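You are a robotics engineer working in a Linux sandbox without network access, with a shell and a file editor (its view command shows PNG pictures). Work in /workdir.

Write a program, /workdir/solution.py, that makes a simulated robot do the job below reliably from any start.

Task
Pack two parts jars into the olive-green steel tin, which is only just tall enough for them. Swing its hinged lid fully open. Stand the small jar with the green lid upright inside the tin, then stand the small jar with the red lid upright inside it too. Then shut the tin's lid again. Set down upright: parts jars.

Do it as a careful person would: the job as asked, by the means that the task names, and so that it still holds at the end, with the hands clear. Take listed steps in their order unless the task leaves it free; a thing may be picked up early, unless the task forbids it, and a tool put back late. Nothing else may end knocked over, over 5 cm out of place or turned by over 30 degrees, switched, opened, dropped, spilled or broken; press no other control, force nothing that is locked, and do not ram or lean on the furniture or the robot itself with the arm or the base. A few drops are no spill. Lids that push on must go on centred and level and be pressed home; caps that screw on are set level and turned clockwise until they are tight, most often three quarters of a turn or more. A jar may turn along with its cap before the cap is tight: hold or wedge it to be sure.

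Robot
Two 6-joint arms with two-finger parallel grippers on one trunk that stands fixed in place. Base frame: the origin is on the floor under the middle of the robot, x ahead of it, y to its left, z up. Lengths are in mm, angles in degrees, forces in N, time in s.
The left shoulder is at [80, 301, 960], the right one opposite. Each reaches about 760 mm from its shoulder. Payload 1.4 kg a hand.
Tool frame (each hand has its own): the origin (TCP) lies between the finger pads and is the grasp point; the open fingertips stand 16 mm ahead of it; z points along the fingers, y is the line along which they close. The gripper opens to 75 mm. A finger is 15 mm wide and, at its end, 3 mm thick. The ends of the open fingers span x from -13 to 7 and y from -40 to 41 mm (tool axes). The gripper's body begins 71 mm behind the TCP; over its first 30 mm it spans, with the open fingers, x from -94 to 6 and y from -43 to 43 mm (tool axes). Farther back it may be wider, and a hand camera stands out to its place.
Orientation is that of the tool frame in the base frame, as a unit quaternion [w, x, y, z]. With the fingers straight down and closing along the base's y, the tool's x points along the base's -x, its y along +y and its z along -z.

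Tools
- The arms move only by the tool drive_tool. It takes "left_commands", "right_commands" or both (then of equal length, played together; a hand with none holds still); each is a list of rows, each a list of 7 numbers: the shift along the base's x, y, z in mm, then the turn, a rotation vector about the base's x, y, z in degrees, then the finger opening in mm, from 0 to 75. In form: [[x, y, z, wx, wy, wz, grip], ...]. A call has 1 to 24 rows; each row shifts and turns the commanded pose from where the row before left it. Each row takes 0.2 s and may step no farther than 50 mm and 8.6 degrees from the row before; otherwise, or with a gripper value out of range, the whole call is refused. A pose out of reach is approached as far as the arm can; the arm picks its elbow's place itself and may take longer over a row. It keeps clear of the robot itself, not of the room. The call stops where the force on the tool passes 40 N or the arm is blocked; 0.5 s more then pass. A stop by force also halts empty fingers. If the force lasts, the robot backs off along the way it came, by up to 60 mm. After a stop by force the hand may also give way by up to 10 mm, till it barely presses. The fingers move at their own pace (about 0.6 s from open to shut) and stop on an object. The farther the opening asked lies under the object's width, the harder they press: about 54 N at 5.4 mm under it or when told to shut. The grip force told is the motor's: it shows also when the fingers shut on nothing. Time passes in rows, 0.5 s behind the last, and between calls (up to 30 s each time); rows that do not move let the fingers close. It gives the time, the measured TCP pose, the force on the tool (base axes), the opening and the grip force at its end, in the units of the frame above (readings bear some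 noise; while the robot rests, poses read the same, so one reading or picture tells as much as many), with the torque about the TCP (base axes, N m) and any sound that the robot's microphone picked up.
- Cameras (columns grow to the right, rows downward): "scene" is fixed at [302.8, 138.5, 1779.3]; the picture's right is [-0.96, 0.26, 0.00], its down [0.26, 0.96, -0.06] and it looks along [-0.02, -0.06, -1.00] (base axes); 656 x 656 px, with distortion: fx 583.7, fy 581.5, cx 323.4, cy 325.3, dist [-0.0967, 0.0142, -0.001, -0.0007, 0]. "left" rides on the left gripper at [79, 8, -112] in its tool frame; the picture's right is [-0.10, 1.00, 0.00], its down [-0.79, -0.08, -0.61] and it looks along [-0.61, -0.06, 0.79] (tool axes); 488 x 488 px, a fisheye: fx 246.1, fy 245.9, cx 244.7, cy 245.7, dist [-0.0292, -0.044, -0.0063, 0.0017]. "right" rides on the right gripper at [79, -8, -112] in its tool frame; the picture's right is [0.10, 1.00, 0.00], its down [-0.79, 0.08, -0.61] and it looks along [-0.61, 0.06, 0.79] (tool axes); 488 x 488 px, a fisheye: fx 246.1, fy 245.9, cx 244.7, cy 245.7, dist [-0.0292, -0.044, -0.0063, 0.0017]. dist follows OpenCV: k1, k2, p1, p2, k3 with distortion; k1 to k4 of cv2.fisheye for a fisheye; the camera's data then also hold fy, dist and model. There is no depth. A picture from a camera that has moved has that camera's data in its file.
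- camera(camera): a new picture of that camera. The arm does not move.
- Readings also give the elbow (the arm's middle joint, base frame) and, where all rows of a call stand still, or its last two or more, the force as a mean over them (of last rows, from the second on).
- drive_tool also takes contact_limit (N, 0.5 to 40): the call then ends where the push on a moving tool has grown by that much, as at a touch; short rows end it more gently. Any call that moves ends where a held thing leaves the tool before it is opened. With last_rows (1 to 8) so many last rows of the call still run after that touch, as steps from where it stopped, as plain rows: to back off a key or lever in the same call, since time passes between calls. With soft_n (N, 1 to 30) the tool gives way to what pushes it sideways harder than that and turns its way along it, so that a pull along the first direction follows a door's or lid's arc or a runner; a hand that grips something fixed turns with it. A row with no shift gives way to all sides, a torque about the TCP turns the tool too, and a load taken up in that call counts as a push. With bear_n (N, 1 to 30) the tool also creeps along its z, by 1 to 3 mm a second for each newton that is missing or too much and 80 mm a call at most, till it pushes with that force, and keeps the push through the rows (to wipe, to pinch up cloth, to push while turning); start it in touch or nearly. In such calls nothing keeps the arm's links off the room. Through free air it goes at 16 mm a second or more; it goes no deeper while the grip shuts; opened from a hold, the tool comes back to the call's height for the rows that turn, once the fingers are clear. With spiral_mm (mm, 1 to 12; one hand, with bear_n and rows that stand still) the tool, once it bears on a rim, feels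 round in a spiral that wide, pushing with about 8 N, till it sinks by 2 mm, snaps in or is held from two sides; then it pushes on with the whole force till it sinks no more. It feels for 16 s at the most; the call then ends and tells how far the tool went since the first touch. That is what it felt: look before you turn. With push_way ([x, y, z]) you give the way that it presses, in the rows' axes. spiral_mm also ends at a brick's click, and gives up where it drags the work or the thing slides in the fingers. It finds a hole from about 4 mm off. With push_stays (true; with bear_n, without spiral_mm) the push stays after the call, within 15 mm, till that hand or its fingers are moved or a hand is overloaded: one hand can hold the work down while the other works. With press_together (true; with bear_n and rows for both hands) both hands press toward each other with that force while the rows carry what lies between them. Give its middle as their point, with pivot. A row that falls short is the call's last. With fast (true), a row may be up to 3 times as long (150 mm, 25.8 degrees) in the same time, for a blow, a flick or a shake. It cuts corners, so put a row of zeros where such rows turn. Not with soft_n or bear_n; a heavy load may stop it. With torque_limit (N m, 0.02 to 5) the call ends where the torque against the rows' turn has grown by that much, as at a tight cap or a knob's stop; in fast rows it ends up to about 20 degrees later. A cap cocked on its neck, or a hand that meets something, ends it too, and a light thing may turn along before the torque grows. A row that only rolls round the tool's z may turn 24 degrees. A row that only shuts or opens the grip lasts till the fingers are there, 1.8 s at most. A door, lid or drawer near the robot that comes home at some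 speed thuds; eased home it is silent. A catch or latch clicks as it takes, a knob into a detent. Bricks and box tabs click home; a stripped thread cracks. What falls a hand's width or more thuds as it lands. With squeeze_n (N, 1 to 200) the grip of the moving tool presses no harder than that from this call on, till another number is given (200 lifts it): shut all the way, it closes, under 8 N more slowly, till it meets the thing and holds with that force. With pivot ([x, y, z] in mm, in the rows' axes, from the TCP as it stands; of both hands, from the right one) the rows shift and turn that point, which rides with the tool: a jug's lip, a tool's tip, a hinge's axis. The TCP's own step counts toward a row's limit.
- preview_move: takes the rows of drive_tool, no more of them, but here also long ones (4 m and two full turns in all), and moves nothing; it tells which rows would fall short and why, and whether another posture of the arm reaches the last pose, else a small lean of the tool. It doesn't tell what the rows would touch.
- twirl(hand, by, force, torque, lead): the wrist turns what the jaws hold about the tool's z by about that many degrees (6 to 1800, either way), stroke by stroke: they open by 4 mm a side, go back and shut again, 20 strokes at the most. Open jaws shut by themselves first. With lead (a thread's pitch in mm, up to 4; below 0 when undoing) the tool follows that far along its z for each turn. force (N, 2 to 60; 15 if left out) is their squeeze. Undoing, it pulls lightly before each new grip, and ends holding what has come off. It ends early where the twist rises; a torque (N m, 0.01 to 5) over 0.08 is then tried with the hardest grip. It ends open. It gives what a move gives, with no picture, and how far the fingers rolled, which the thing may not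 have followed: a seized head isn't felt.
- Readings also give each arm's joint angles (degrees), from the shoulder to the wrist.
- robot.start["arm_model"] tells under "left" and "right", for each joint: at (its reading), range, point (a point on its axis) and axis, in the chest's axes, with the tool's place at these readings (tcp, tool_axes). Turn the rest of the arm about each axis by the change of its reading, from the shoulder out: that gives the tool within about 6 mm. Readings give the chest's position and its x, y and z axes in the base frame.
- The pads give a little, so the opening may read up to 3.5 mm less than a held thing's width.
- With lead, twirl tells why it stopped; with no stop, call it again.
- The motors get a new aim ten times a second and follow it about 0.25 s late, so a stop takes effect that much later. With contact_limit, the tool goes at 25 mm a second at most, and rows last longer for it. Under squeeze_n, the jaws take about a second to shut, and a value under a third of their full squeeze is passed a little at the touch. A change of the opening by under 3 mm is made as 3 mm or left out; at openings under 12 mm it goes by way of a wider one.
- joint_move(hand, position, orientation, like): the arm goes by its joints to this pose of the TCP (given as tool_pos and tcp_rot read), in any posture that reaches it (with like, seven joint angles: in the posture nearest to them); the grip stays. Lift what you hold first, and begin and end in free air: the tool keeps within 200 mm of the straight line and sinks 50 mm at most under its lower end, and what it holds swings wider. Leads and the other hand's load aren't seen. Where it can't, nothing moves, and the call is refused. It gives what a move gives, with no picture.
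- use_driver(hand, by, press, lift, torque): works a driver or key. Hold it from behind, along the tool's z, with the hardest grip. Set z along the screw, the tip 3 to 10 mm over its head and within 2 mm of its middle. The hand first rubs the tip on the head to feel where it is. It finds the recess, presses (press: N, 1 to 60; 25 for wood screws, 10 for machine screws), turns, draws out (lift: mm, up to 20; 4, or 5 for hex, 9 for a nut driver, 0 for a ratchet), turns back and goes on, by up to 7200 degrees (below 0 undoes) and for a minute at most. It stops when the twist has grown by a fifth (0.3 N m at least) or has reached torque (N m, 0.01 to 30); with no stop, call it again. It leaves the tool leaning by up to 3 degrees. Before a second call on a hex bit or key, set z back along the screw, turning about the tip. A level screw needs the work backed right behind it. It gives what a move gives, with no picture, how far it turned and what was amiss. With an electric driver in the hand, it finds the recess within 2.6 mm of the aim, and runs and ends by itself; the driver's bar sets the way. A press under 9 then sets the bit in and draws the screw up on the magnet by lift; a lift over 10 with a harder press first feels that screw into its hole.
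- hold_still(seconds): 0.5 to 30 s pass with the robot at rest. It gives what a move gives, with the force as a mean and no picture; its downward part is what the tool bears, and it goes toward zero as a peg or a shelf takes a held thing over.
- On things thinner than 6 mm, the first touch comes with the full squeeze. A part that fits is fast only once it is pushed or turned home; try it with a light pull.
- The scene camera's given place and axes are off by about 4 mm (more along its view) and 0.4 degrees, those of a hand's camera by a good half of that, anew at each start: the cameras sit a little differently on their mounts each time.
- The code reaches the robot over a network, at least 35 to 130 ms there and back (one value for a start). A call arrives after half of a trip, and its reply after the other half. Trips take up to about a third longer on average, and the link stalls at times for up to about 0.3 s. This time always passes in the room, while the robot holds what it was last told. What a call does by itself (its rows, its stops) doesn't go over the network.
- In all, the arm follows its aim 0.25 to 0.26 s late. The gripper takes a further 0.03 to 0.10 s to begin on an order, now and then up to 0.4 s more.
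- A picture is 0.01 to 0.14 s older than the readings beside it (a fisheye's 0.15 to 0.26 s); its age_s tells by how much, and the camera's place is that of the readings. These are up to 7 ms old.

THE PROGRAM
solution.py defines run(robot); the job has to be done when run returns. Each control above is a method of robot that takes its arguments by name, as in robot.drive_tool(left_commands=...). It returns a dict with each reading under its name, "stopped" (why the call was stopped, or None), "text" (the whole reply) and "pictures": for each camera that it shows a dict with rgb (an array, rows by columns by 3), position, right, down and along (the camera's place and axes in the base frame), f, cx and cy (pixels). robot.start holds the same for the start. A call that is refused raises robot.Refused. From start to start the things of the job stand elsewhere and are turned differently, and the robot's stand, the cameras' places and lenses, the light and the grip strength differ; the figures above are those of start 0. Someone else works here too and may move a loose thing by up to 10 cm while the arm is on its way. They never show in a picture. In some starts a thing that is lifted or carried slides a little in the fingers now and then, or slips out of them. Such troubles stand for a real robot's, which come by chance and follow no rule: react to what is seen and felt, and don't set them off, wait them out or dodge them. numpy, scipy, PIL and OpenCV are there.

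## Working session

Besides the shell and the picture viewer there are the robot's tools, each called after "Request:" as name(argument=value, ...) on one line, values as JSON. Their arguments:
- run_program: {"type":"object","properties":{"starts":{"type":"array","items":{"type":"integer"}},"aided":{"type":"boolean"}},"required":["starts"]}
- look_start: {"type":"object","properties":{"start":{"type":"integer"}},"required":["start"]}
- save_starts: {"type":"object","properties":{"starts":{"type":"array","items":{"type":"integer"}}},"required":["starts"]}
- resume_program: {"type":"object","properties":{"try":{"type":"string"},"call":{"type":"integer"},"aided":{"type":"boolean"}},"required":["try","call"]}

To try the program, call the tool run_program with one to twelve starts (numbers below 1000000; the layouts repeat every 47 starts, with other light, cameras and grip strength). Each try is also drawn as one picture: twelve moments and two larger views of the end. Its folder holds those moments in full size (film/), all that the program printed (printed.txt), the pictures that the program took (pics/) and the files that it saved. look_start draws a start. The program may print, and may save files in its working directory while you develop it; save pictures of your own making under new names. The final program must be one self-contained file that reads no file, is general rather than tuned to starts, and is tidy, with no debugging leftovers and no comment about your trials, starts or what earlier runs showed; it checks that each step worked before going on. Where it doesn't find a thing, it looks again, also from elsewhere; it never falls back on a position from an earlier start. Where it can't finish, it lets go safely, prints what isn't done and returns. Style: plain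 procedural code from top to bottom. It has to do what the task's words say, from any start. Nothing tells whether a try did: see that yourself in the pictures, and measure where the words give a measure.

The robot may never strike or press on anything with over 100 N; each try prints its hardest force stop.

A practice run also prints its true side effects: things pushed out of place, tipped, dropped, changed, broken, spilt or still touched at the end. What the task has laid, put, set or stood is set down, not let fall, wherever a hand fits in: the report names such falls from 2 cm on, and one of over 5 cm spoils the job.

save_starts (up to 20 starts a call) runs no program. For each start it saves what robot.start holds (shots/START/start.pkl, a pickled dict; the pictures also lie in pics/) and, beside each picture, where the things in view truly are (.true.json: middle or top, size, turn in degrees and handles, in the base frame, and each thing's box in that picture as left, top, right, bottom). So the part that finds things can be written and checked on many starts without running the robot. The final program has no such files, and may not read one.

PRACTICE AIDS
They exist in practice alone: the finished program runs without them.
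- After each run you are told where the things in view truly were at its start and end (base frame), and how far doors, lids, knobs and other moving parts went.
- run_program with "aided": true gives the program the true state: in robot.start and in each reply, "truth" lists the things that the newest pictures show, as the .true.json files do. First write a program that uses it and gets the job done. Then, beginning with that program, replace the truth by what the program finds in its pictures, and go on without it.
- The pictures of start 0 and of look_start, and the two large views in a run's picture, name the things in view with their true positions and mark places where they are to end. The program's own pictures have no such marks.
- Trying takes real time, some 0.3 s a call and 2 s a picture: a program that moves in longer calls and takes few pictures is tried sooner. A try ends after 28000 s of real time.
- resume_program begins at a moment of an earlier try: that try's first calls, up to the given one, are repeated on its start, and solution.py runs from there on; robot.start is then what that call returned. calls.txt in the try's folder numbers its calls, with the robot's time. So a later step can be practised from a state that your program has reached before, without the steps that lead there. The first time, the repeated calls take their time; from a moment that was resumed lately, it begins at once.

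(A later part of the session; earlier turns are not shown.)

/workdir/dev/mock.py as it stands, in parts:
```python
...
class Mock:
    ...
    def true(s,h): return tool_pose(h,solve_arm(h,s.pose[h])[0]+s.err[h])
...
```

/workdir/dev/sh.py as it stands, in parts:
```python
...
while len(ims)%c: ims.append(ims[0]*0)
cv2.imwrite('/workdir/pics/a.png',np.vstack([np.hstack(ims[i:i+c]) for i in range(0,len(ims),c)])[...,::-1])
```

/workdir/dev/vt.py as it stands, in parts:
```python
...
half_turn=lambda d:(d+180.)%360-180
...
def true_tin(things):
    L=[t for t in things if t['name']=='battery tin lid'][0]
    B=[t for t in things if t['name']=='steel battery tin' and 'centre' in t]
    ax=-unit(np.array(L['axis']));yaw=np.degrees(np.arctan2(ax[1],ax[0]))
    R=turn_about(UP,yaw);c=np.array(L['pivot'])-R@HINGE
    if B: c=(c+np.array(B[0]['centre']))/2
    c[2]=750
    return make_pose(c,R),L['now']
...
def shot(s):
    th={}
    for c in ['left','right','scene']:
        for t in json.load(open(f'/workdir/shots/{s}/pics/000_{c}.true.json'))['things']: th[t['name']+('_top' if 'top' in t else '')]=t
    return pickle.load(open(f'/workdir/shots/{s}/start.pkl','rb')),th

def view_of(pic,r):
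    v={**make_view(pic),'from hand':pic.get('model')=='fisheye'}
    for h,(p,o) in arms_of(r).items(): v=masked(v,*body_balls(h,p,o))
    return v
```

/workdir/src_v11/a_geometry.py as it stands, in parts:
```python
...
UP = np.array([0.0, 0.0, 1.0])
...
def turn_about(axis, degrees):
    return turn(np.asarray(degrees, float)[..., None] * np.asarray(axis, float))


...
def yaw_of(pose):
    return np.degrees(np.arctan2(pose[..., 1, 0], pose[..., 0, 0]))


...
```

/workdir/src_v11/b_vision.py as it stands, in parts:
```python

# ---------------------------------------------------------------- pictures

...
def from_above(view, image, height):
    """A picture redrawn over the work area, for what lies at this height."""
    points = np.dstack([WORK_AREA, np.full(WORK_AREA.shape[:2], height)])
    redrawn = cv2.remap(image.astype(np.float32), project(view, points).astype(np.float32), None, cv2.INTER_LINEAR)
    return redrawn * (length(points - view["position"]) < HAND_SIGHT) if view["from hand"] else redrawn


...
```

Request:
run_program(starts=[492702,501586,11023,278932])

```text
start 492702: the program ran to its end; ended at 310 s after 175 calls; force stops 0; side effects: none; picture: runs/048_start492702/film.png
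truly, at the start (base frame, mm): battery tin lid middle [545.0, 69.0, 814.0], turned to -0.0 degrees (shut 0.0, open 100.0); M5 parts jar middle [636.0, -85.0, 777.0], turned -45.0 degrees; M3 parts jar middle [396.0, 156.0, 777.0], turned -45.0 degrees; red jar lid middle [396.0, 156.0, 802.0], turned -45.0 degrees; circuit board middle [421.0, 393.0, 756.0], turned -53.0 degrees; parts dish middle [483.0, 345.0, 762.0], turned -45.0 degrees; steel battery tin middle [550.0, 72.0, 781.0], turned -53.0 degrees; radio throttle stick middle [571.0, 297.0, 811.0], turned to -25.0 degrees (shut -25.0, open 25.0); circuit board middle [368.0, 446.0, 756.0], turned -39.0 degrees; radio yaw gimbal middle [580.0, 306.0, 788.0], turned to 0.0 degrees (shut -25.0, open 25.0); radio power button middle [609.0, 270.0, 792.0], slid to -0.0 (shut 0.0, open 2.0); radio arm switch middle [594.0, 337.0, 803.0], turned to -20.0 degrees (shut -20.0, open 20.0); radio controller middle [614.0, 275.0, 774.0], turned -45.0 degrees; radio pitch stick middle [645.0, 241.0, 814.0], turned to -0.0 degrees (shut -25.0, open 25.0); radio roll gimbal middle [645.0, 241.0, 788.0], turned to 0.0 degrees (shut -25.0, open 25.0); green jar lid middle [636.0, -85.0, 802.0], turned -45.0 degrees
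truly, at the end (base frame, mm): battery tin lid middle [544.0, 64.0, 814.0], turned to -0.0 degrees (shut 0.0, open 100.0); steel battery tin top [548.0, 68.0, 752.0], turned -52.0 degrees; circuit board middle [368.0, 446.0, 756.0], turned -39.0 degrees; soldering iron middle [384.0, 624.0, 790.0], turned 45.0 degrees; circuit board middle [421.0, 393.0, 756.0], turned -53.0 degrees; solder wire tube middle [455.0, 537.0, 757.0], turned 25.0 degrees; iron stand middle [375.0, 615.0, 775.0], turned -45.0 degrees; soldering iron cord middle [213.0, 647.0, 756.0]; parts dish middle [483.0, 345.0, 762.0], turned -45.0 degrees; nail brush middle [520.0, 499.0, 767.0], turned 35.0 degrees; radio throttle stick middle [571.0, 297.0, 811.0], turned to -25.0 degrees (shut -25.0, open 25.0); brass wool middle [512.0, 633.0, 769.0], slid to -0.0 (shut 0.0, open 7.0); insulating tape middle [573.0, 432.0, 759.0], turned -45.0 degrees; radio arm switch middle [594.0, 337.0, 803.0], turned to -20.0 degrees (shut -20.0, open 20.0); brass wool tip cleaner middle [512.0, 633.0, 761.0], turned -45.0 degrees; radio yaw gimbal middle [580.0, 306.0, 788.0], turned to 0.0 degrees (shut -25.0, open 25.0)
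truly, parts that move: battery tin lid turns from 0 (shut) to 100 (open) degrees: -0 at the start, -0 to 100 on the way, -0 at the end; radio throttle stick turns from -25 (shut) to 25 (open) degrees: -25 at the start, -25 to -25 on the way, -25 at the end; radio yaw gimbal turns from -25 (shut) to 25 (open) degrees: 0 at the start, 0 to 0 on the way, 0 at the end; radio power button slides from 0 (shut) to 2 (open) mm: -0 at the start, -0 to -0 on the way, -0 at the end; radio arm switch turns from -20 (shut) to 20 (open) degrees: -20 at the start, -20 to -20 on the way, -20 at the end; radio pitch stick turns from -25 (shut) to 25 (open) degrees: -0 at the start, -0 to -0 on the way, -0 at the end; radio roll gimbal turns from -25 (shut) to 25 (open) degrees: 0 at the start, 0 to 0 on the way, 0 at the end; soldering station switch turns from -20 (shut) to 20 (open) degrees: -20 at the start, -20 to -20 on the way, -20 at the end
Done: both jars stand in the tin and its lid is shut.

start 501586: the program ran to its end; ended at 274 s after 111 calls; force stops 0; side effects: battery tin on the floor; battery tin was pushed out of place; battery tin was dropped, not set down; picture: runs/048_start501586/film.png
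truly, at the start (base frame, mm): battery tin lid middle [580.0, -44.0, 814.0], turned to -0.0 degrees (shut 0.0, open 100.0); M5 parts jar middle [610.0, -190.0, 777.0], turned -90.0 degrees; M3 parts jar middle [610.0, 150.0, 777.0], turned -90.0 degrees; red jar lid middle [610.0, 150.0, 802.0], turned -90.0 degrees; steel battery tin middle [574.0, -43.0, 781.0], turned 77.0 degrees; green jar lid middle [610.0, -190.0, 802.0], turned -90.0 degrees
truly, at the end (base frame, mm): battery tin lid middle [263.0, -493.0, 64.0], turned to -0.0 degrees (shut 0.0, open 100.0); M5 parts jar middle [610.0, -190.0, 777.0], turned -90.0 degrees; steel battery tin top [260.0, -488.0, 2.0], turned 32.0 degrees; M3 parts jar middle [610.0, 150.0, 777.0], turned -90.0 degrees; blue jar lid middle [630.0, -300.0, 802.0], turned -90.0 degrees
truly, parts that move: battery tin lid turns from 0 (shut) to 100 (open) degrees: -0 at the start, -0 to 69 on the way, -0 at the end; radio pitch stick turns from -25 (shut) to 25 (open) degrees: -0 at the start, -0 to -0 on the way, -0 at the end; radio roll gimbal turns from -25 (shut) to 25 (open) degrees: 0 at the start, 0 to 0 on the way, 0 at the end; radio power button slides from 0 (shut) to 2 (open) mm: -0 at the start, -0 to -0 on the way, -0 at the end; radio throttle stick turns from -25 (shut) to 25 (open) degrees: -25 at the start, -25 to -25 on the way, -25 at the end; radio yaw gimbal turns from -25 (shut) to 25 (open) degrees: 0 at the start, 0 to 0 on the way, 0 at the end; red drone nose starboard motor turns from 0 (shut) to 360 (open) degrees: 0 at the start, 0 to 0 on the way, 0 at the end
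Not done, as the tin could not be found: the green jar does not stand in the tin, the red jar does not stand in the tin, the lid is not shut.

start 11023: the program ran to its end; ended at 306 s after 131 calls; force stops 0; side effects: battery tin on the floor; battery tin was pushed out of place; battery tin was dropped, not set down; picture: runs/048_start11023/film.png
truly, at the start (base frame, mm): battery tin lid middle [592.0, 44.0, 814.0], turned to -0.0 degrees (shut 0.0, open 100.0); M5 parts jar middle [610.0, -162.0, 777.0], turned -90.0 degrees; M3 parts jar middle [610.0, 178.0, 777.0], turned -90.0 degrees; green jar lid middle [610.0, -162.0, 802.0], turned -90.0 degrees; red jar lid middle [610.0, 178.0, 802.0], turned -90.0 degrees; steel battery tin middle [587.0, 47.0, 781.0], turned 58.0 degrees; blue jar lid middle [630.0, -272.0, 802.0], turned -90.0 degrees; M2 parts jar middle [630.0, -272.0, 777.0], turned -90.0 degrees
truly, at the end (base frame, mm): battery tin lid middle [358.0, 116.0, 64.0], turned to -0.0 degrees (shut 0.0, open 100.0); M5 parts jar middle [610.0, -162.0, 777.0], turned -90.0 degrees; steel battery tin top [354.0, 112.0, 2.0], turned 136.0 degrees; M3 parts jar middle [610.0, 178.0, 777.0], turned -90.0 degrees
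truly, parts that move: battery tin lid turns from 0 (shut) to 100 (open) degrees: -0 at the start, -0 to 88.2 on the way, -0 at the end; radio throttle stick turns from -25 (shut) to 25 (open) degrees: -25 at the start, -25 to -25 on the way, -25 at the end; radio yaw gimbal turns from -25 (shut) to 25 (open) degrees: 0 at the start, 0 to 0 on the way, 0 at the end; radio power button slides from 0 (shut) to 2 (open) mm: -0 at the start, -0 to -0 on the way, -0 at the end; radio arm switch turns from -20 (shut) to 20 (open) degrees: -20 at the start, -20 to -20 on the way, -20 at the end; radio pitch stick turns from -25 (shut) to 25 (open) degrees: -0 at the start, -0 to -0 on the way, -0 at the end; radio roll gimbal turns from -25 (shut) to 25 (open) degrees: 0 at the start, 0 to 0 on the way, 0 at the end
Not done, as the tin could not be found: the green jar does not stand in the tin, the red jar does not stand in the tin, the lid is not shut.

start 278932: the program ran to its end; ended at 327 s after 184 calls; force stops 0; side effects: none; picture: runs/048_start278932/film.png
truly, at the start (base frame, mm): battery tin lid middle [513.0, 81.0, 814.0], turned to -0.0 degrees (shut 0.0, open 100.0); M5 parts jar middle [603.0, -94.0, 777.0], turned -45.0 degrees; M3 parts jar middle [363.0, 146.0, 777.0], turned -45.0 degrees; red jar lid middle [363.0, 146.0, 802.0], turned -45.0 degrees; steel battery tin middle [518.0, 81.0, 781.0], turned -84.0 degrees; circuit board middle [456.0, 357.0, 756.0], turned -53.0 degrees; circuit board middle [403.0, 410.0, 756.0], turned -39.0 degrees; parts dish middle [518.0, 309.0, 762.0], turned -45.0 degrees; radio throttle stick middle [607.0, 262.0, 811.0], turned to -25.0 degrees (shut -25.0, open 25.0);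 green jar lid middle [603.0, -94.0, 802.0], turned -45.0 degrees; radio yaw gimbal middle [615.0, 270.0, 788.0], turned to 0.0 degrees (shut -25.0, open 25.0); radio power button middle [645.0, 235.0, 792.0], slid to -0.0 (shut 0.0, open 2.0); radio controller middle [649.0, 239.0, 774.0], turned -45.0 degrees; radio pitch stick middle [680.0, 205.0, 814.0], turned to -0.0 degrees (shut -25.0, open 25.0); solder wire tube middle [490.0, 501.0, 757.0], turned 25.0 degrees
truly, at the end (base frame, mm): battery tin lid middle [512.0, 81.0, 814.0], turned to -0.0 degrees (shut 0.0, open 100.0); steel battery tin top [518.0, 81.0, 752.0], turned -86.0 degrees; circuit board middle [403.0, 410.0, 756.0], turned -39.0 degrees; soldering iron middle [419.0, 588.0, 790.0], turned 45.0 degrees; soldering iron cord middle [249.0, 612.0, 756.0]; iron stand middle [410.0, 580.0, 775.0], turned -45.0 degrees; circuit board middle [456.0, 357.0, 756.0], turned -53.0 degrees; solder wire tube middle [490.0, 501.0, 757.0], turned 25.0 degrees; soldering station switch middle [411.0, 719.0, 833.0], turned to -20.0 degrees (shut -20.0, open 20.0); nail brush middle [555.0, 463.0, 767.0], turned 35.0 degrees; parts dish middle [518.0, 309.0, 762.0], turned -45.0 degrees; soldering temperature dial middle [378.0, 762.0, 828.0], turned to -125.0 degrees (shut -125.0, open 125.0); brass wool middle [548.0, 598.0, 769.0], slid to -0.0 (shut 0.0, open 7.0); brass wool tip cleaner middle [548.0, 598.0, 761.0], turned -45.0 degrees; soldering station middle [410.0, 764.0, 785.0], turned -45.0 degrees; insulating tape middle [608.0, 396.0, 759.0], turned -45.0 degrees
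truly, parts that move: battery tin lid turns from 0 (shut) to 100 (open) degrees: -0 at the start, -0 to 97.4 on the way, -0 at the end; radio throttle stick turns from -25 (shut) to 25 (open) degrees: -25 at the start, -25 to -25 on the way, -25 at the end; radio yaw gimbal turns from -25 (shut) to 25 (open) degrees: 0 at the start, 0 to 0 on the way, 0 at the end; radio power button slides from 0 (shut) to 2 (open) mm: -0 at the start, -0 to -0 on the way, -0 at the end; radio pitch stick turns from -25 (shut) to 25 (open) degrees: -0 at the start, -0 to -0 on the way, -0 at the end; soldering station switch turns from -20 (shut) to 20 (open) degrees: -20 at the start, -20 to -20 on the way, -20 at the end; soldering temperature dial turns from -125 (shut) to 125 (open) degrees: -125 at the start, -125 to -125 on the way, -125 at the end; brass wool slides from 0 (shut) to 7 (open) mm: -0 at the start, -0 to -0 on the way, -0 at the end
Done: both jars stand in the tin and its lid is shut.
```

View /workdir/runs/048_start501586/film.png

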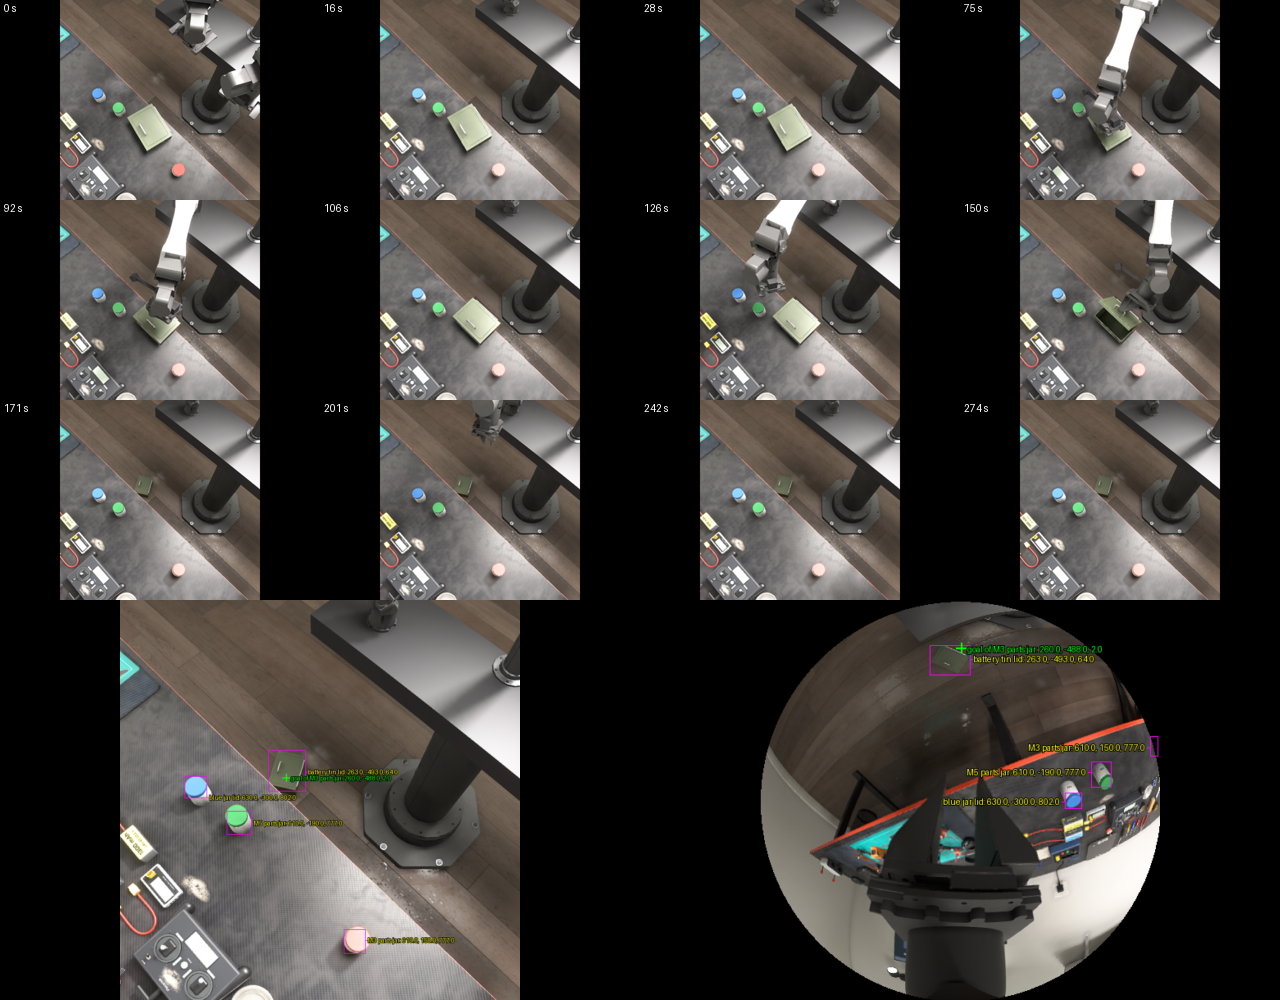

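```bash
cd /workdir; ls runs/048_start501586 runs/048_start501586/pics runs/048_start501586/film; cut -c1-220 runs/048_start501586/calls.txt | head -120
```

```text
runs/048_start501586:
calls.txt
film
film.png
pics
printed.txt
solution.py

runs/048_start501586/film:
00_0s.png
01_16s.png
02_28s.png
03_75s.png
04_92s.png
05_106s.png
06_126s.png
07_150s.png
08_171s.png
09_201s.png
10_242s.png
11_274s.png

runs/048_start501586/pics:
000_left.json
000_left.png
000_right.json
000_right.png
000_scene.json
000_scene.png
004_scene.json
004_scene.png
008_scene.json
008_scene.png
013_left.json
013_left.png
020_right.json
020_right.png
025_right.json
025_right.png
044_right.json
044_right.png
048_scene.json
048_scene.png
052_scene.json
052_scene.png
057_left.json
057_left.png
064_right.json
064_right.png
073_right.json
073_right.png
083_right.json
083_right.png
089_right.json
089_right.png
093_scene.json
093_scene.png
096_scene.json
096_scene.png
101_left.json
101_left.png
106_right.json
106_right.png
112_left.json
112_left.png
118_right.json
118_right.png
123_left.json
123_left.png
127_right.json
127_right.png
132_left.json
132_left.png
136_right.json
136_right.png
1 4.4 s drive_tool
2 9.3 s drive_tool
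3 9.4 s camera
4 13.1 s drive_tool
5 16.0 s drive_tool
6 16.1 s camera
7 22.4 s drive_tool
8 23.2 s drive_tool
9 24.0 s drive_tool
10 24.1 s camera
11 28.4 s drive_tool
12 63.9 s drive_tool
13 65.7 s drive_tool
14 66.5 s drive_tool
15 66.6 s camera
16 68.7 s drive_tool
17 69.7 s drive_tool
18 70.5 s drive_tool
19 70.6 s camera
20 72.4 s drive_tool
21 73.6 s drive_tool
22 75.2 s drive_tool
23 78.1 s drive_tool
24 80.8 s drive_tool
25 83.8 s drive_tool
26 84.8 s drive_tool
27 85.6 s drive_tool
28 86.6 s drive_tool
29 87.6 s drive_tool
30 88.7 s drive_tool
31 90.1 s drive_tool
32 92.3 s drive_tool
33 93.1 s drive_tool
34 93.2 s camera
35 98.8 s drive_tool
36 99.6 s drive_tool
37 99.7 s camera
38 103.3 s drive_tool
39 106.2 s drive_tool
40 106.3 s camera
41 112.6 s drive_tool
42 113.4 s drive_tool
43 114.2 s drive_tool
44 114.3 s camera
45 118.7 s drive_tool
46 125.7 s drive_tool
47 127.7 s drive_tool
48 128.5 s drive_tool
49 128.6 s camera
50 130.7 s drive_tool
51 131.5 s drive_tool
52 133.1 s drive_tool
53 134.1 s drive_tool
54 134.9 s drive_tool
55 135.9 s drive_tool
56 136.8 s drive_tool
57 136.9 s camera
58 138.6 s drive_tool
59 140.2 s drive_tool
60 141.3 s drive_tool
61 144.0 s drive_tool
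62 149.6 s drive_tool
63 152.8 s drive_tool
64 153.6 s drive_tool
65 153.7 s camera
66 158.7 s drive_tool
67 160.2 s drive_tool
68 162.4 s drive_tool
69 163.2 s drive_tool
70 163.3 s camera
71 169.0 s drive_tool
72 170.8 s drive_tool
73 170.9 s camera
74 176.1 s drive_tool
75 179.0 s drive_tool
76 179.1 s camera
77 187.0 s drive_tool
78 187.8 s drive_tool
79 188.7 s drive_tool
80 188.8 s camera
81 195.2 s drive_tool
82 200.6 s drive_tool
83 201.4 s drive_tool
84 201.5 s camera
85 208.3 s drive_tool
86 213.7 s drive_tool
87 214.5 s drive_tool
88 215.5 s drive_tool
89 215.6 s camera
90 223.5 s drive_tool
91 224.3 s drive_tool
92 229.8 s drive_tool
93 230.6 s drive_tool
94 230.7 s camera
95 238.6 s drive_tool
96 242.0 s drive_tool
97 242.8 s drive_tool
98 242.9 s camera
99 248.8 s drive_tool
100 252.3 s drive_tool
101 253.1 s drive_tool
102 253.2 s camera
103 259.1 s drive_tool
104 261.5 s drive_tool
105 262.3 s drive_tool
106 262.4 s camera
107 265.8 s drive_tool
108 268.2 s drive_tool
109 269.0 s drive_tool
110 269.1 s camera
111 273.9 s drive_tool
```

View /workdir/runs/048_start11023/film.png

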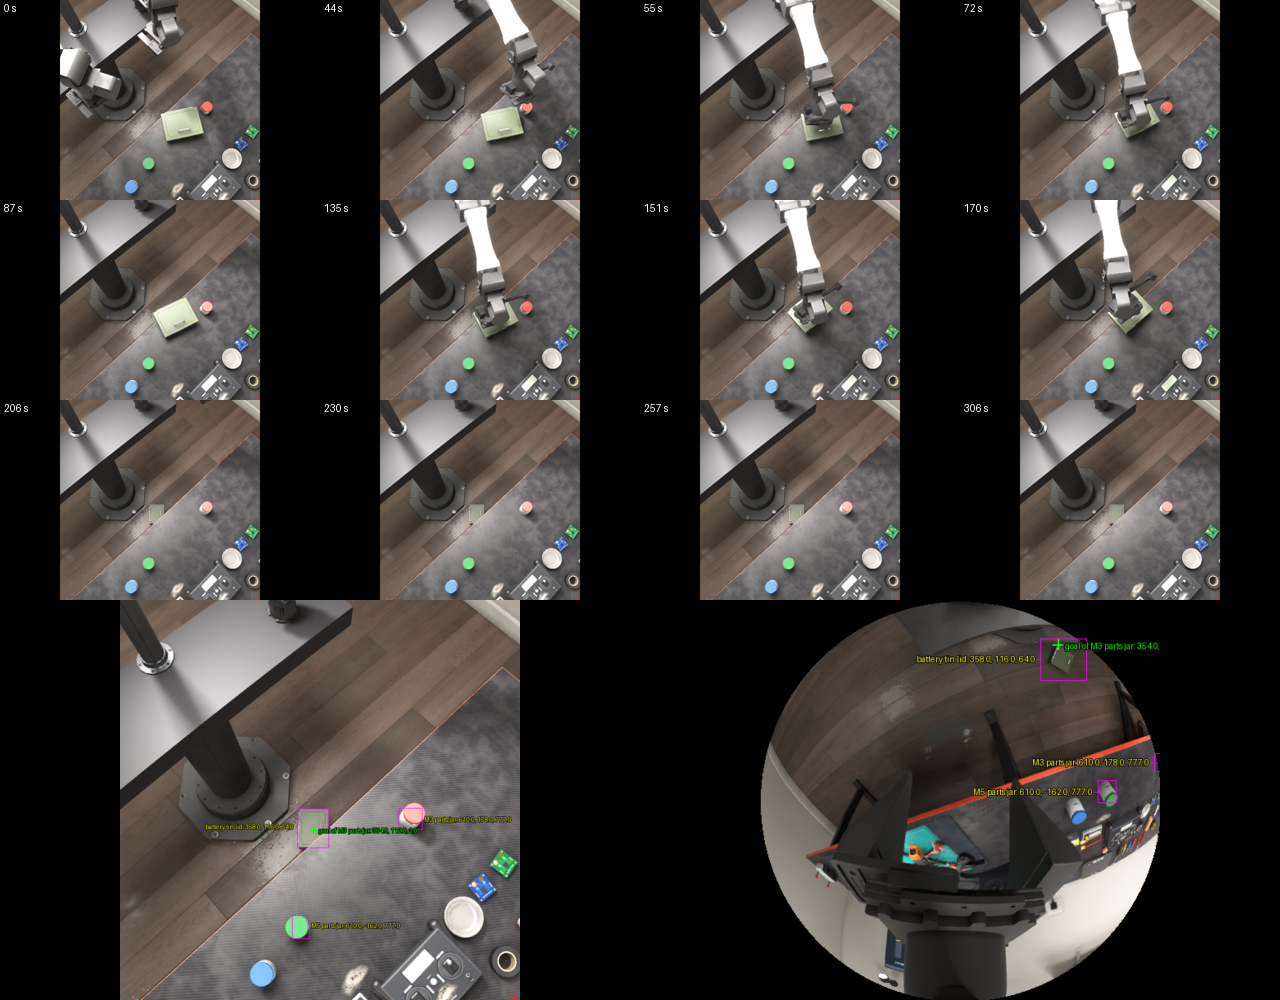

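```bash
cd /workdir && ls dev shots | head -80; cat dev/vt.py; cat dev/mont.py; cat dev/places.py; ls shots/0 shots/0/pics; python3 -c "
import json;d=json.load(open('shots/0/pics/000_scene.true.json'));print(type(d)); print(json.dumps(d)[:1500])"
```

```text
dev:
aid.py
base.py
brief.py
build.sh
cam.py
e1.py
e2.py
e3.py
ed.py
final.sh
grips.py
h.png
kin.py
lint.py
log.py
m0.png
m12.png
m18.png
m24.png
m30.png
m36.png
m6.png
mock.py
mont.py
pick.py
places.py
rep.sh
scan.py
sh.py
snap.py
summ.py
t1.py
t10.py
t11.py
t12.py
t13.py
t14.py
t15.py
t16.py
t17.py
t18.py
t19.py
t2.py
t20.py
t21.py
t22.py
t23.py
t24.py
t25.py
t26.py
t27.py
t28.py
t3.py
t30.py
t31.py
t32.py
t33.py
t34.py
t35.py
t36.py
t37.py
t38.py
t39.py
t4.py
t40.py
t41.py
t42.py
t5.py
t6.py
t7.py
t8.py
t9.py
vt.py

shots:
0
1
10
11
import sys,pickle,json,glob,time
DEV_FIND=True
LOG=lambda *a:None
exec(open('/workdir/src/a_geometry.py').read());exec(open('/workdir/src/b_vision.py').read())
np.set_printoptions(precision=1,suppress=True,linewidth=170)
half_turn=lambda d:(d+180.)%360-180
def rpose(r,h):
    w,x,y,z=r[h+'_tcp_rot'];return make_pose(r[h+'_tool_pos'],Rotation.from_quat([x,y,z,w]).as_matrix())
def arms_of(r): return {h:(rpose(r,h),r[h+'_width']) for h in HANDS}
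def true_tin(things):
    L=[t for t in things if t['name']=='battery tin lid'][0]
    B=[t for t in things if t['name']=='steel battery tin' and 'centre' in t]
    ax=-unit(np.array(L['axis']));yaw=np.degrees(np.arctan2(ax[1],ax[0]))
    R=turn_about(UP,yaw);c=np.array(L['pivot'])-R@HINGE
    if B: c=(c+np.array(B[0]['centre']))/2
    c[2]=750
    return make_pose(c,R),L['now']
def draw(view,rgb,items,sc=2):
    im=cv2.resize(rgb,None,fx=sc,fy=sc,interpolation=cv2.INTER_CUBIC).copy()
    m=cv2.resize(view['seen'],None,fx=sc,fy=sc)<0.5;im[m]=(im[m]*0.6+np.array([0,0,60])).astype(np.uint8)
    for pts,col in items:
        for u,v in project(view,pts): cv2.circle(im,(int(round((u+.5)*sc-.5)),int(round((v+.5)*sc-.5))),1,col,-1)
    return im
def barpts(tin,a): return apply(lid_frame(tin,a),[BAR+[x,0,0] for x in (-22,-11,0,11,22)])
def shot(s):
    th={}
    for c in ['left','right','scene']:
        for t in json.load(open(f'/workdir/shots/{s}/pics/000_{c}.true.json'))['things']: th[t['name']+('_top' if 'top' in t else '')]=t
    return pickle.load(open(f'/workdir/shots/{s}/start.pkl','rb')),th

def view_of(pic,r):
    v={**make_view(pic),'from hand':pic.get('model')=='fisheye'}
    for h,(p,o) in arms_of(r).items(): v=masked(v,*body_balls(h,p,o))
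    return v
import sys,cv2,numpy as np
out=sys.argv[1];cols=int(sys.argv[2]);sz=int(sys.argv[3]);ims=[]
for f in sys.argv[4:]:
    i=cv2.imread(f);i=cv2.resize(i,(sz,int(sz*i.shape[0]/i.shape[1])),interpolation=cv2.INTER_CUBIC if sz>i.shape[1] else cv2.INTER_AREA)
    cv2.putText(i,f.split('/')[-1],(2,12),0,0.45,(0,255,255),1);ims.append(i)
while len(ims)%cols: ims.append(ims[0]*0)
cv2.imwrite(out,np.vstack([np.hstack(ims[i:i+cols]) for i in range(0,len(ims),cols)]))
# places.py FIRST LAST BASE PRUNE: cost of leaving the tin vs shifting it, for each layout
exec(open('/workdir/dev/vt.py').read())
src=open('/workdir/src/c_planning.py').read()
import re
if len(sys.argv)>3:
    src=re.sub(r'places = \[\([0-9.]+ \+',f'places = [({sys.argv[3]} +',src); src=re.sub(r'if cost \+ [0-9.]+ > best',f'if cost + {sys.argv[4]} > best',src)
exec(src)
def LOG(*a):
    global last; last=a
for s in range(int(sys.argv[1]),int(sys.argv[2])):
    st,th=shot(s); tin,_=true_tin(list(th.values())); jars={}
    for c,n in (('green','M5 parts jar'),('red','M3 parts jar'),('blue','M2 parts jar')):
        t=th.get(n) or th.get(c+' jar lid')
        if t: jars[c]=make_pose([*t['centre'][:2],808])
    w={'tin':tin,'angle':0.,'jars':jars,'packed':[],'bare':[]}
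    t0=time.process_time(); p=plan_tin_place(w); dt=time.process_time()-t0; tot=last[1]
    c0=job_cost(w); n=with_tin(w,p); c1=job_cost(n); tr=plan_packing(n)[1]
    print(s,f'stay {c0:.2f}', '' if p is tin else f'-> total {tot:.2f} job {c1:.2f} shift {(p-tin)[:2,3].round()} yaw {turn_vector(p[:3,:3]@tin[:3,:3].T)[2]:.0f}', f'green {tr[1]} {tr[0]:.2f} tilt {np.degrees(np.arcsin(-tr[2][2,0])):.0f} cpu {dt:.1f}',flush=True)
shots/0:
pics
start.pkl

shots/0/pics:
000_left.json
000_left.png
000_left.true.json
000_right.json
000_right.png
000_right.true.json
000_scene.json
000_scene.png
000_scene.true.json
<class 'dict'>
{"time_s": 0.0, "things": [{"name": "battery tin lid", "centre": [412.0, 159.0, 814.0], "handles": [[409.0, 183.0, 834.0]], "moves": "turns", "axis": [1.0, 0.09, 0.0], "pivot": [418.0, 97.0, 813.0], "now": -0.0, "shut_open": [0.0, 100.0], "box": [211, 340, 323, 437]}, {"name": "M5 parts jar", "centre": [476.0, 33.0, 777.0], "size": [46.0, 46.0, 54.0], "yaw": -45.0, "tilt": 0, "foot_top_z": [750.0, 804.0], "box": [209, 317, 230, 344]}, {"name": "steel battery tin", "top": [412.0, 153.0, 752.0], "size": [142.0, 102.0], "yaw": -175.0}, {"name": "M3 parts jar", "centre": [235.0, 274.0, 777.0], "size": [46.0, 46.0, 54.0], "yaw": -45.0, "tilt": 0, "foot_top_z": [750.0, 804.0], "box": [372, 413, 396, 437]}, {"name": "red jar lid", "centre": [235.0, 274.0, 802.0], "size": [45.0, 45.0, 11.0], "yaw": -45.0, "tilt": 0, "foot_top_z": [797.0, 808.0], "box": [374, 415, 401, 443]}, {"name": "circuit board", "centre": [368.0, 445.0, 756.0], "size": [46.0, 46.0, 12.0], "yaw": -39.0, "tilt": 0, "foot_top_z": [750.0, 762.0]}, {"name": "circuit board", "centre": [421.0, 392.0, 756.0], "size": [46.0, 46.0, 12.0], "yaw": -53.0, "tilt": 0, "foot_top_z": [750.0, 762.0], "box": [292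, 502, 302, 511]}, {"name": "steel battery tin", "centre": [412.0, 153.0, 781.0], "size": [150.0, 110.0, 62.0], "yaw": -175.0, "tilt": 0, "foot_top_z": [750.0, 812.0]}, {"name": "parts dish", "centre": [483.0, 344.0, 762.0], "size": [84.0, 82.0, 24.0], "yaw": -45.0, "tilt": 0, "foot_top_z": [750.0, 774.0], "box": [234, 481
```

```bash
cd /workdir && cat > dev/e10.py <<'EOF'
exec(open('/workdir/dev/vt.py').read())
ims=[]
for s in range(int(sys.argv[1]),int(sys.argv[2])):
    st,th=shot(s); pic=st['pictures']['scene']; v=view_of(pic,st)
    im=np.dstack([from_above(v,pic['rgb'][...,k],750.) for k in range(3)]).astype(np.uint8)[::-1,::-1].copy()
    cv2.putText(im,str(s),(4,20),0,0.7,(255,255,0),2)
    ims.append(im)
while len(ims)%4: ims.append(ims[0]*0)
cv2.imwrite('/workdir/pics/a.png',np.vstack([np.hstack(ims[i:i+4]) for i in range(0,len(ims),4)])[...,::-1])
EOF
python3 dev/e10.py 0 16
python3 - <<'EOF'
exec(open('/workdir/dev/vt.py').read())
for s in range(40):
    st,th=shot(s); tin,_=true_tin(list(th.values()))
    g=th.get('M5 parts jar') or th.get('green jar lid'); r=th.get('M3 parts jar') or th.get('red jar lid')
    yaw=g['yaw']; n=turn_about(UP,yaw)@[0,1,0]
    print(s,'yaw',yaw,'g',g['centre'][:2],'r',r and r['centre'][:2],'depth g %.0f r %.0f tin %.0f'%(n[:2]@g['centre'][:2],n[:2]@r['centre'][:2],n[:2]@tin[:2,3]),'tin',tin[:2,3],'relyaw %.0f'%half_turn(yaw_of(tin)-yaw))
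EOF
```

```text
0 yaw -45.0 g [476.0, 33.0] r [235.0, 274.0] depth g 360 r 360 tin 400 tin [412.4 153.4] relyaw -130
1 yaw -45.0 g [636.0, -85.0] r [396.0, 156.0] depth g 390 r 390 tin 440 tin [550.2  72.4] relyaw -8
2 yaw -90.0 g [610.0, -190.0] r [610.0, 150.0] depth g 610 r 610 tin 574 tin [573.7 -43.1] relyaw 167
3 yaw -45.0 g [621.0, -100.0] r [380.0, 140.0] depth g 368 r 368 tin 299 tin [447.2 -24.9] relyaw 96
4 yaw -45.0 g [559.0, -191.0] r [319.0, 49.0] depth g 260 r 260 tin 345 tin [499.1 -11.2] relyaw 6
5 yaw -45.0 g [516.0, -77.0] r [275.0, 163.0] depth g 310 r 310 tin 317 tin [426.1  21.8] relyaw -33
6 yaw -45.0 g [495.0, -56.0] r [254.0, 184.0] depth g 310 r 310 tin 355 tin [372.9 128.8] relyaw 84
7 yaw -45.0 g [641.0, -80.0] r [401.0, 161.0] depth g 397 r 397 tin 412 tin [532.9  49.8] relyaw -55
8 yaw -45.0 g [556.0, -188.0] r [315.0, 52.0] depth g 260 r 260 tin 326 tin [502.9 -41.8] relyaw 151
9 yaw -45.0 g [589.0, -61.0] r [349.0, 179.0] depth g 373 r 373 tin 369 tin [483.7  37.9] relyaw 117
10 yaw -45.0 g [682.0, -39.0] r [442.0, 202.0] depth g 455 r 455 tin 361 tin [500.9  10.2] relyaw 8
11 yaw -45.0 g [637.0, -198.0] r [397.0, 42.0] depth g 310 r 310 tin 268 tin [461.  -81.8] relyaw -143
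12 yaw -45.0 g [684.0, -108.0] r [443.0, 132.0] depth g 407 r 407 tin 326 tin [530.  -68.4] relyaw 41
13 yaw -45.0 g [545.0, -36.0] r [305.0, 204.0] depth g 360 r 360 tin 405 tin [450.1 122.9] relyaw -116
14 yaw -45.0 g [619.0, -102.0] r [378.0, 138.0] depth g 366 r 365 tin 268 tin [459.7 -80.2] relyaw 105
15 yaw -45.0 g [521.0, -12.0] r [281.0, 229.0] depth g 360 r 361 tin 316 tin [340.9 105.8] relyaw 13
16 yaw -45.0 g [459.0, -20.0] r [218.0, 220.0] depth g 310 r 310 tin 308 tin [367.  69.] relyaw -67
17 yaw -45.0 g [490.0, -52.0] r [250.0, 189.0] depth g 310 r 310 tin 351 tin [366.2 130.1] relyaw -72
18 yaw -45.0 g [639.0, -83.0] r [398.0, 158.0] depth g 393 r 393 tin 315 tin [433.9  11. ] relyaw -106
19 yaw -45.0 g [519.0, -80.0] r [279.0, 160.0] depth g 310 r 310 tin 301 tin [425.9  -0.7] relyaw 170
20 yaw -45.0 g [592.0, -129.0] r [351.0, 111.0] depth g 327 r 327 tin 366 tin [491.   27.2] relyaw 10
21 yaw -45.0 g [536.0, -97.0] r [296.0, 143.0] depth g 310 r 310 tin 315 tin [440.7   5.2] relyaw -126
22 yaw -45.0 g [597.0, -158.0] r [356.0, 82.0] depth g 310 r 310 tin 383 tin [537.1   4.2] relyaw -115
23 yaw -90.0 g [260.0, -343.0] r [260.0, -3.0] depth g 260 r 260 tin 281 tin [ 281.  -131.8] relyaw -131
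24 yaw -45.0 g [580.0, -70.0] r [339.0, 170.0] depth g 361 r 360 tin 319 tin [445.    6.6] relyaw 29
25 yaw -90.0 g [610.0, -162.0] r [610.0, 178.0] depth g 610 r 610 tin 587 tin [586.8  47.1] relyaw 149
26 yaw -45.0 g [530.0, -191.0] r [290.0, 50.0] depth g 240 r 240 tin 260 tin [403.1 -35.3] relyaw 179
27 yaw -45.0 g [656.0, -288.0] r [416.0, -48.0] depth g 260 r 260 tin 319 tin [ 603.2 -152.1] relyaw -147
28 yaw -45.0 g [692.0, -100.0] r [451.0, 140.0] depth g 419 r 418 tin 338 tin [515.4 -37. ] relyaw -138
29 yaw -45.0 g [543.0, -178.0] r [303.0, 62.0] depth g 258 r 258 tin 402 tin [505.2  63.4] relyaw 179
30 yaw -45.0 g [530.0, -191.0] r [289.0, 49.0] depth g 240 r 239 tin 263 tin [455. -83.] relyaw 150
31 yaw -45.0 g [672.0, -304.0] r [431.0, -64.0] depth g 260 r 260 tin 245 tin [ 530.3 -183.7] relyaw -118
32 yaw -45.0 g [526.0, -87.0] r [286.0, 153.0] depth g 310 r 310 tin 312 tin [384.2  57.4] relyaw 89
33 yaw -45.0 g [483.0, -45.0] r [243.0, 196.0] depth g 310 r 310 tin 319 tin [380.2  71.1] relyaw 48
34 yaw -45.0 g [603.0, -94.0] r [363.0, 147.0] depth g 360 r 361 tin 424 tin [518.2  81.9] relyaw -39
35 yaw -45.0 g [624.0, -185.0] r [383.0, 55.0] depth g 310 r 310 tin 311 tin [ 541.8 -101.8] relyaw -172
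36 yaw -45.0 g [449.0, -11.0] r [209.0, 230.0] depth g 310 r 310 tin 386 tin [375.5 170. ] relyaw 23
37 yaw -45.0 g [673.0, -48.0] r [433.0, 193.0] depth g 442 r 443 tin 318 tin [467.3 -17. ] relyaw -136
38 yaw -45.0 g [564.0, -54.0] r [323.0, 186.0] depth g 361 r 360 tin 410 tin [487.9  91.9] relyaw 97
39 yaw -45.0 g [647.0, -208.0] r [407.0, 32.0] depth g 310 r 310 tin 382 tin [572.2 -31.6] relyaw 103
```

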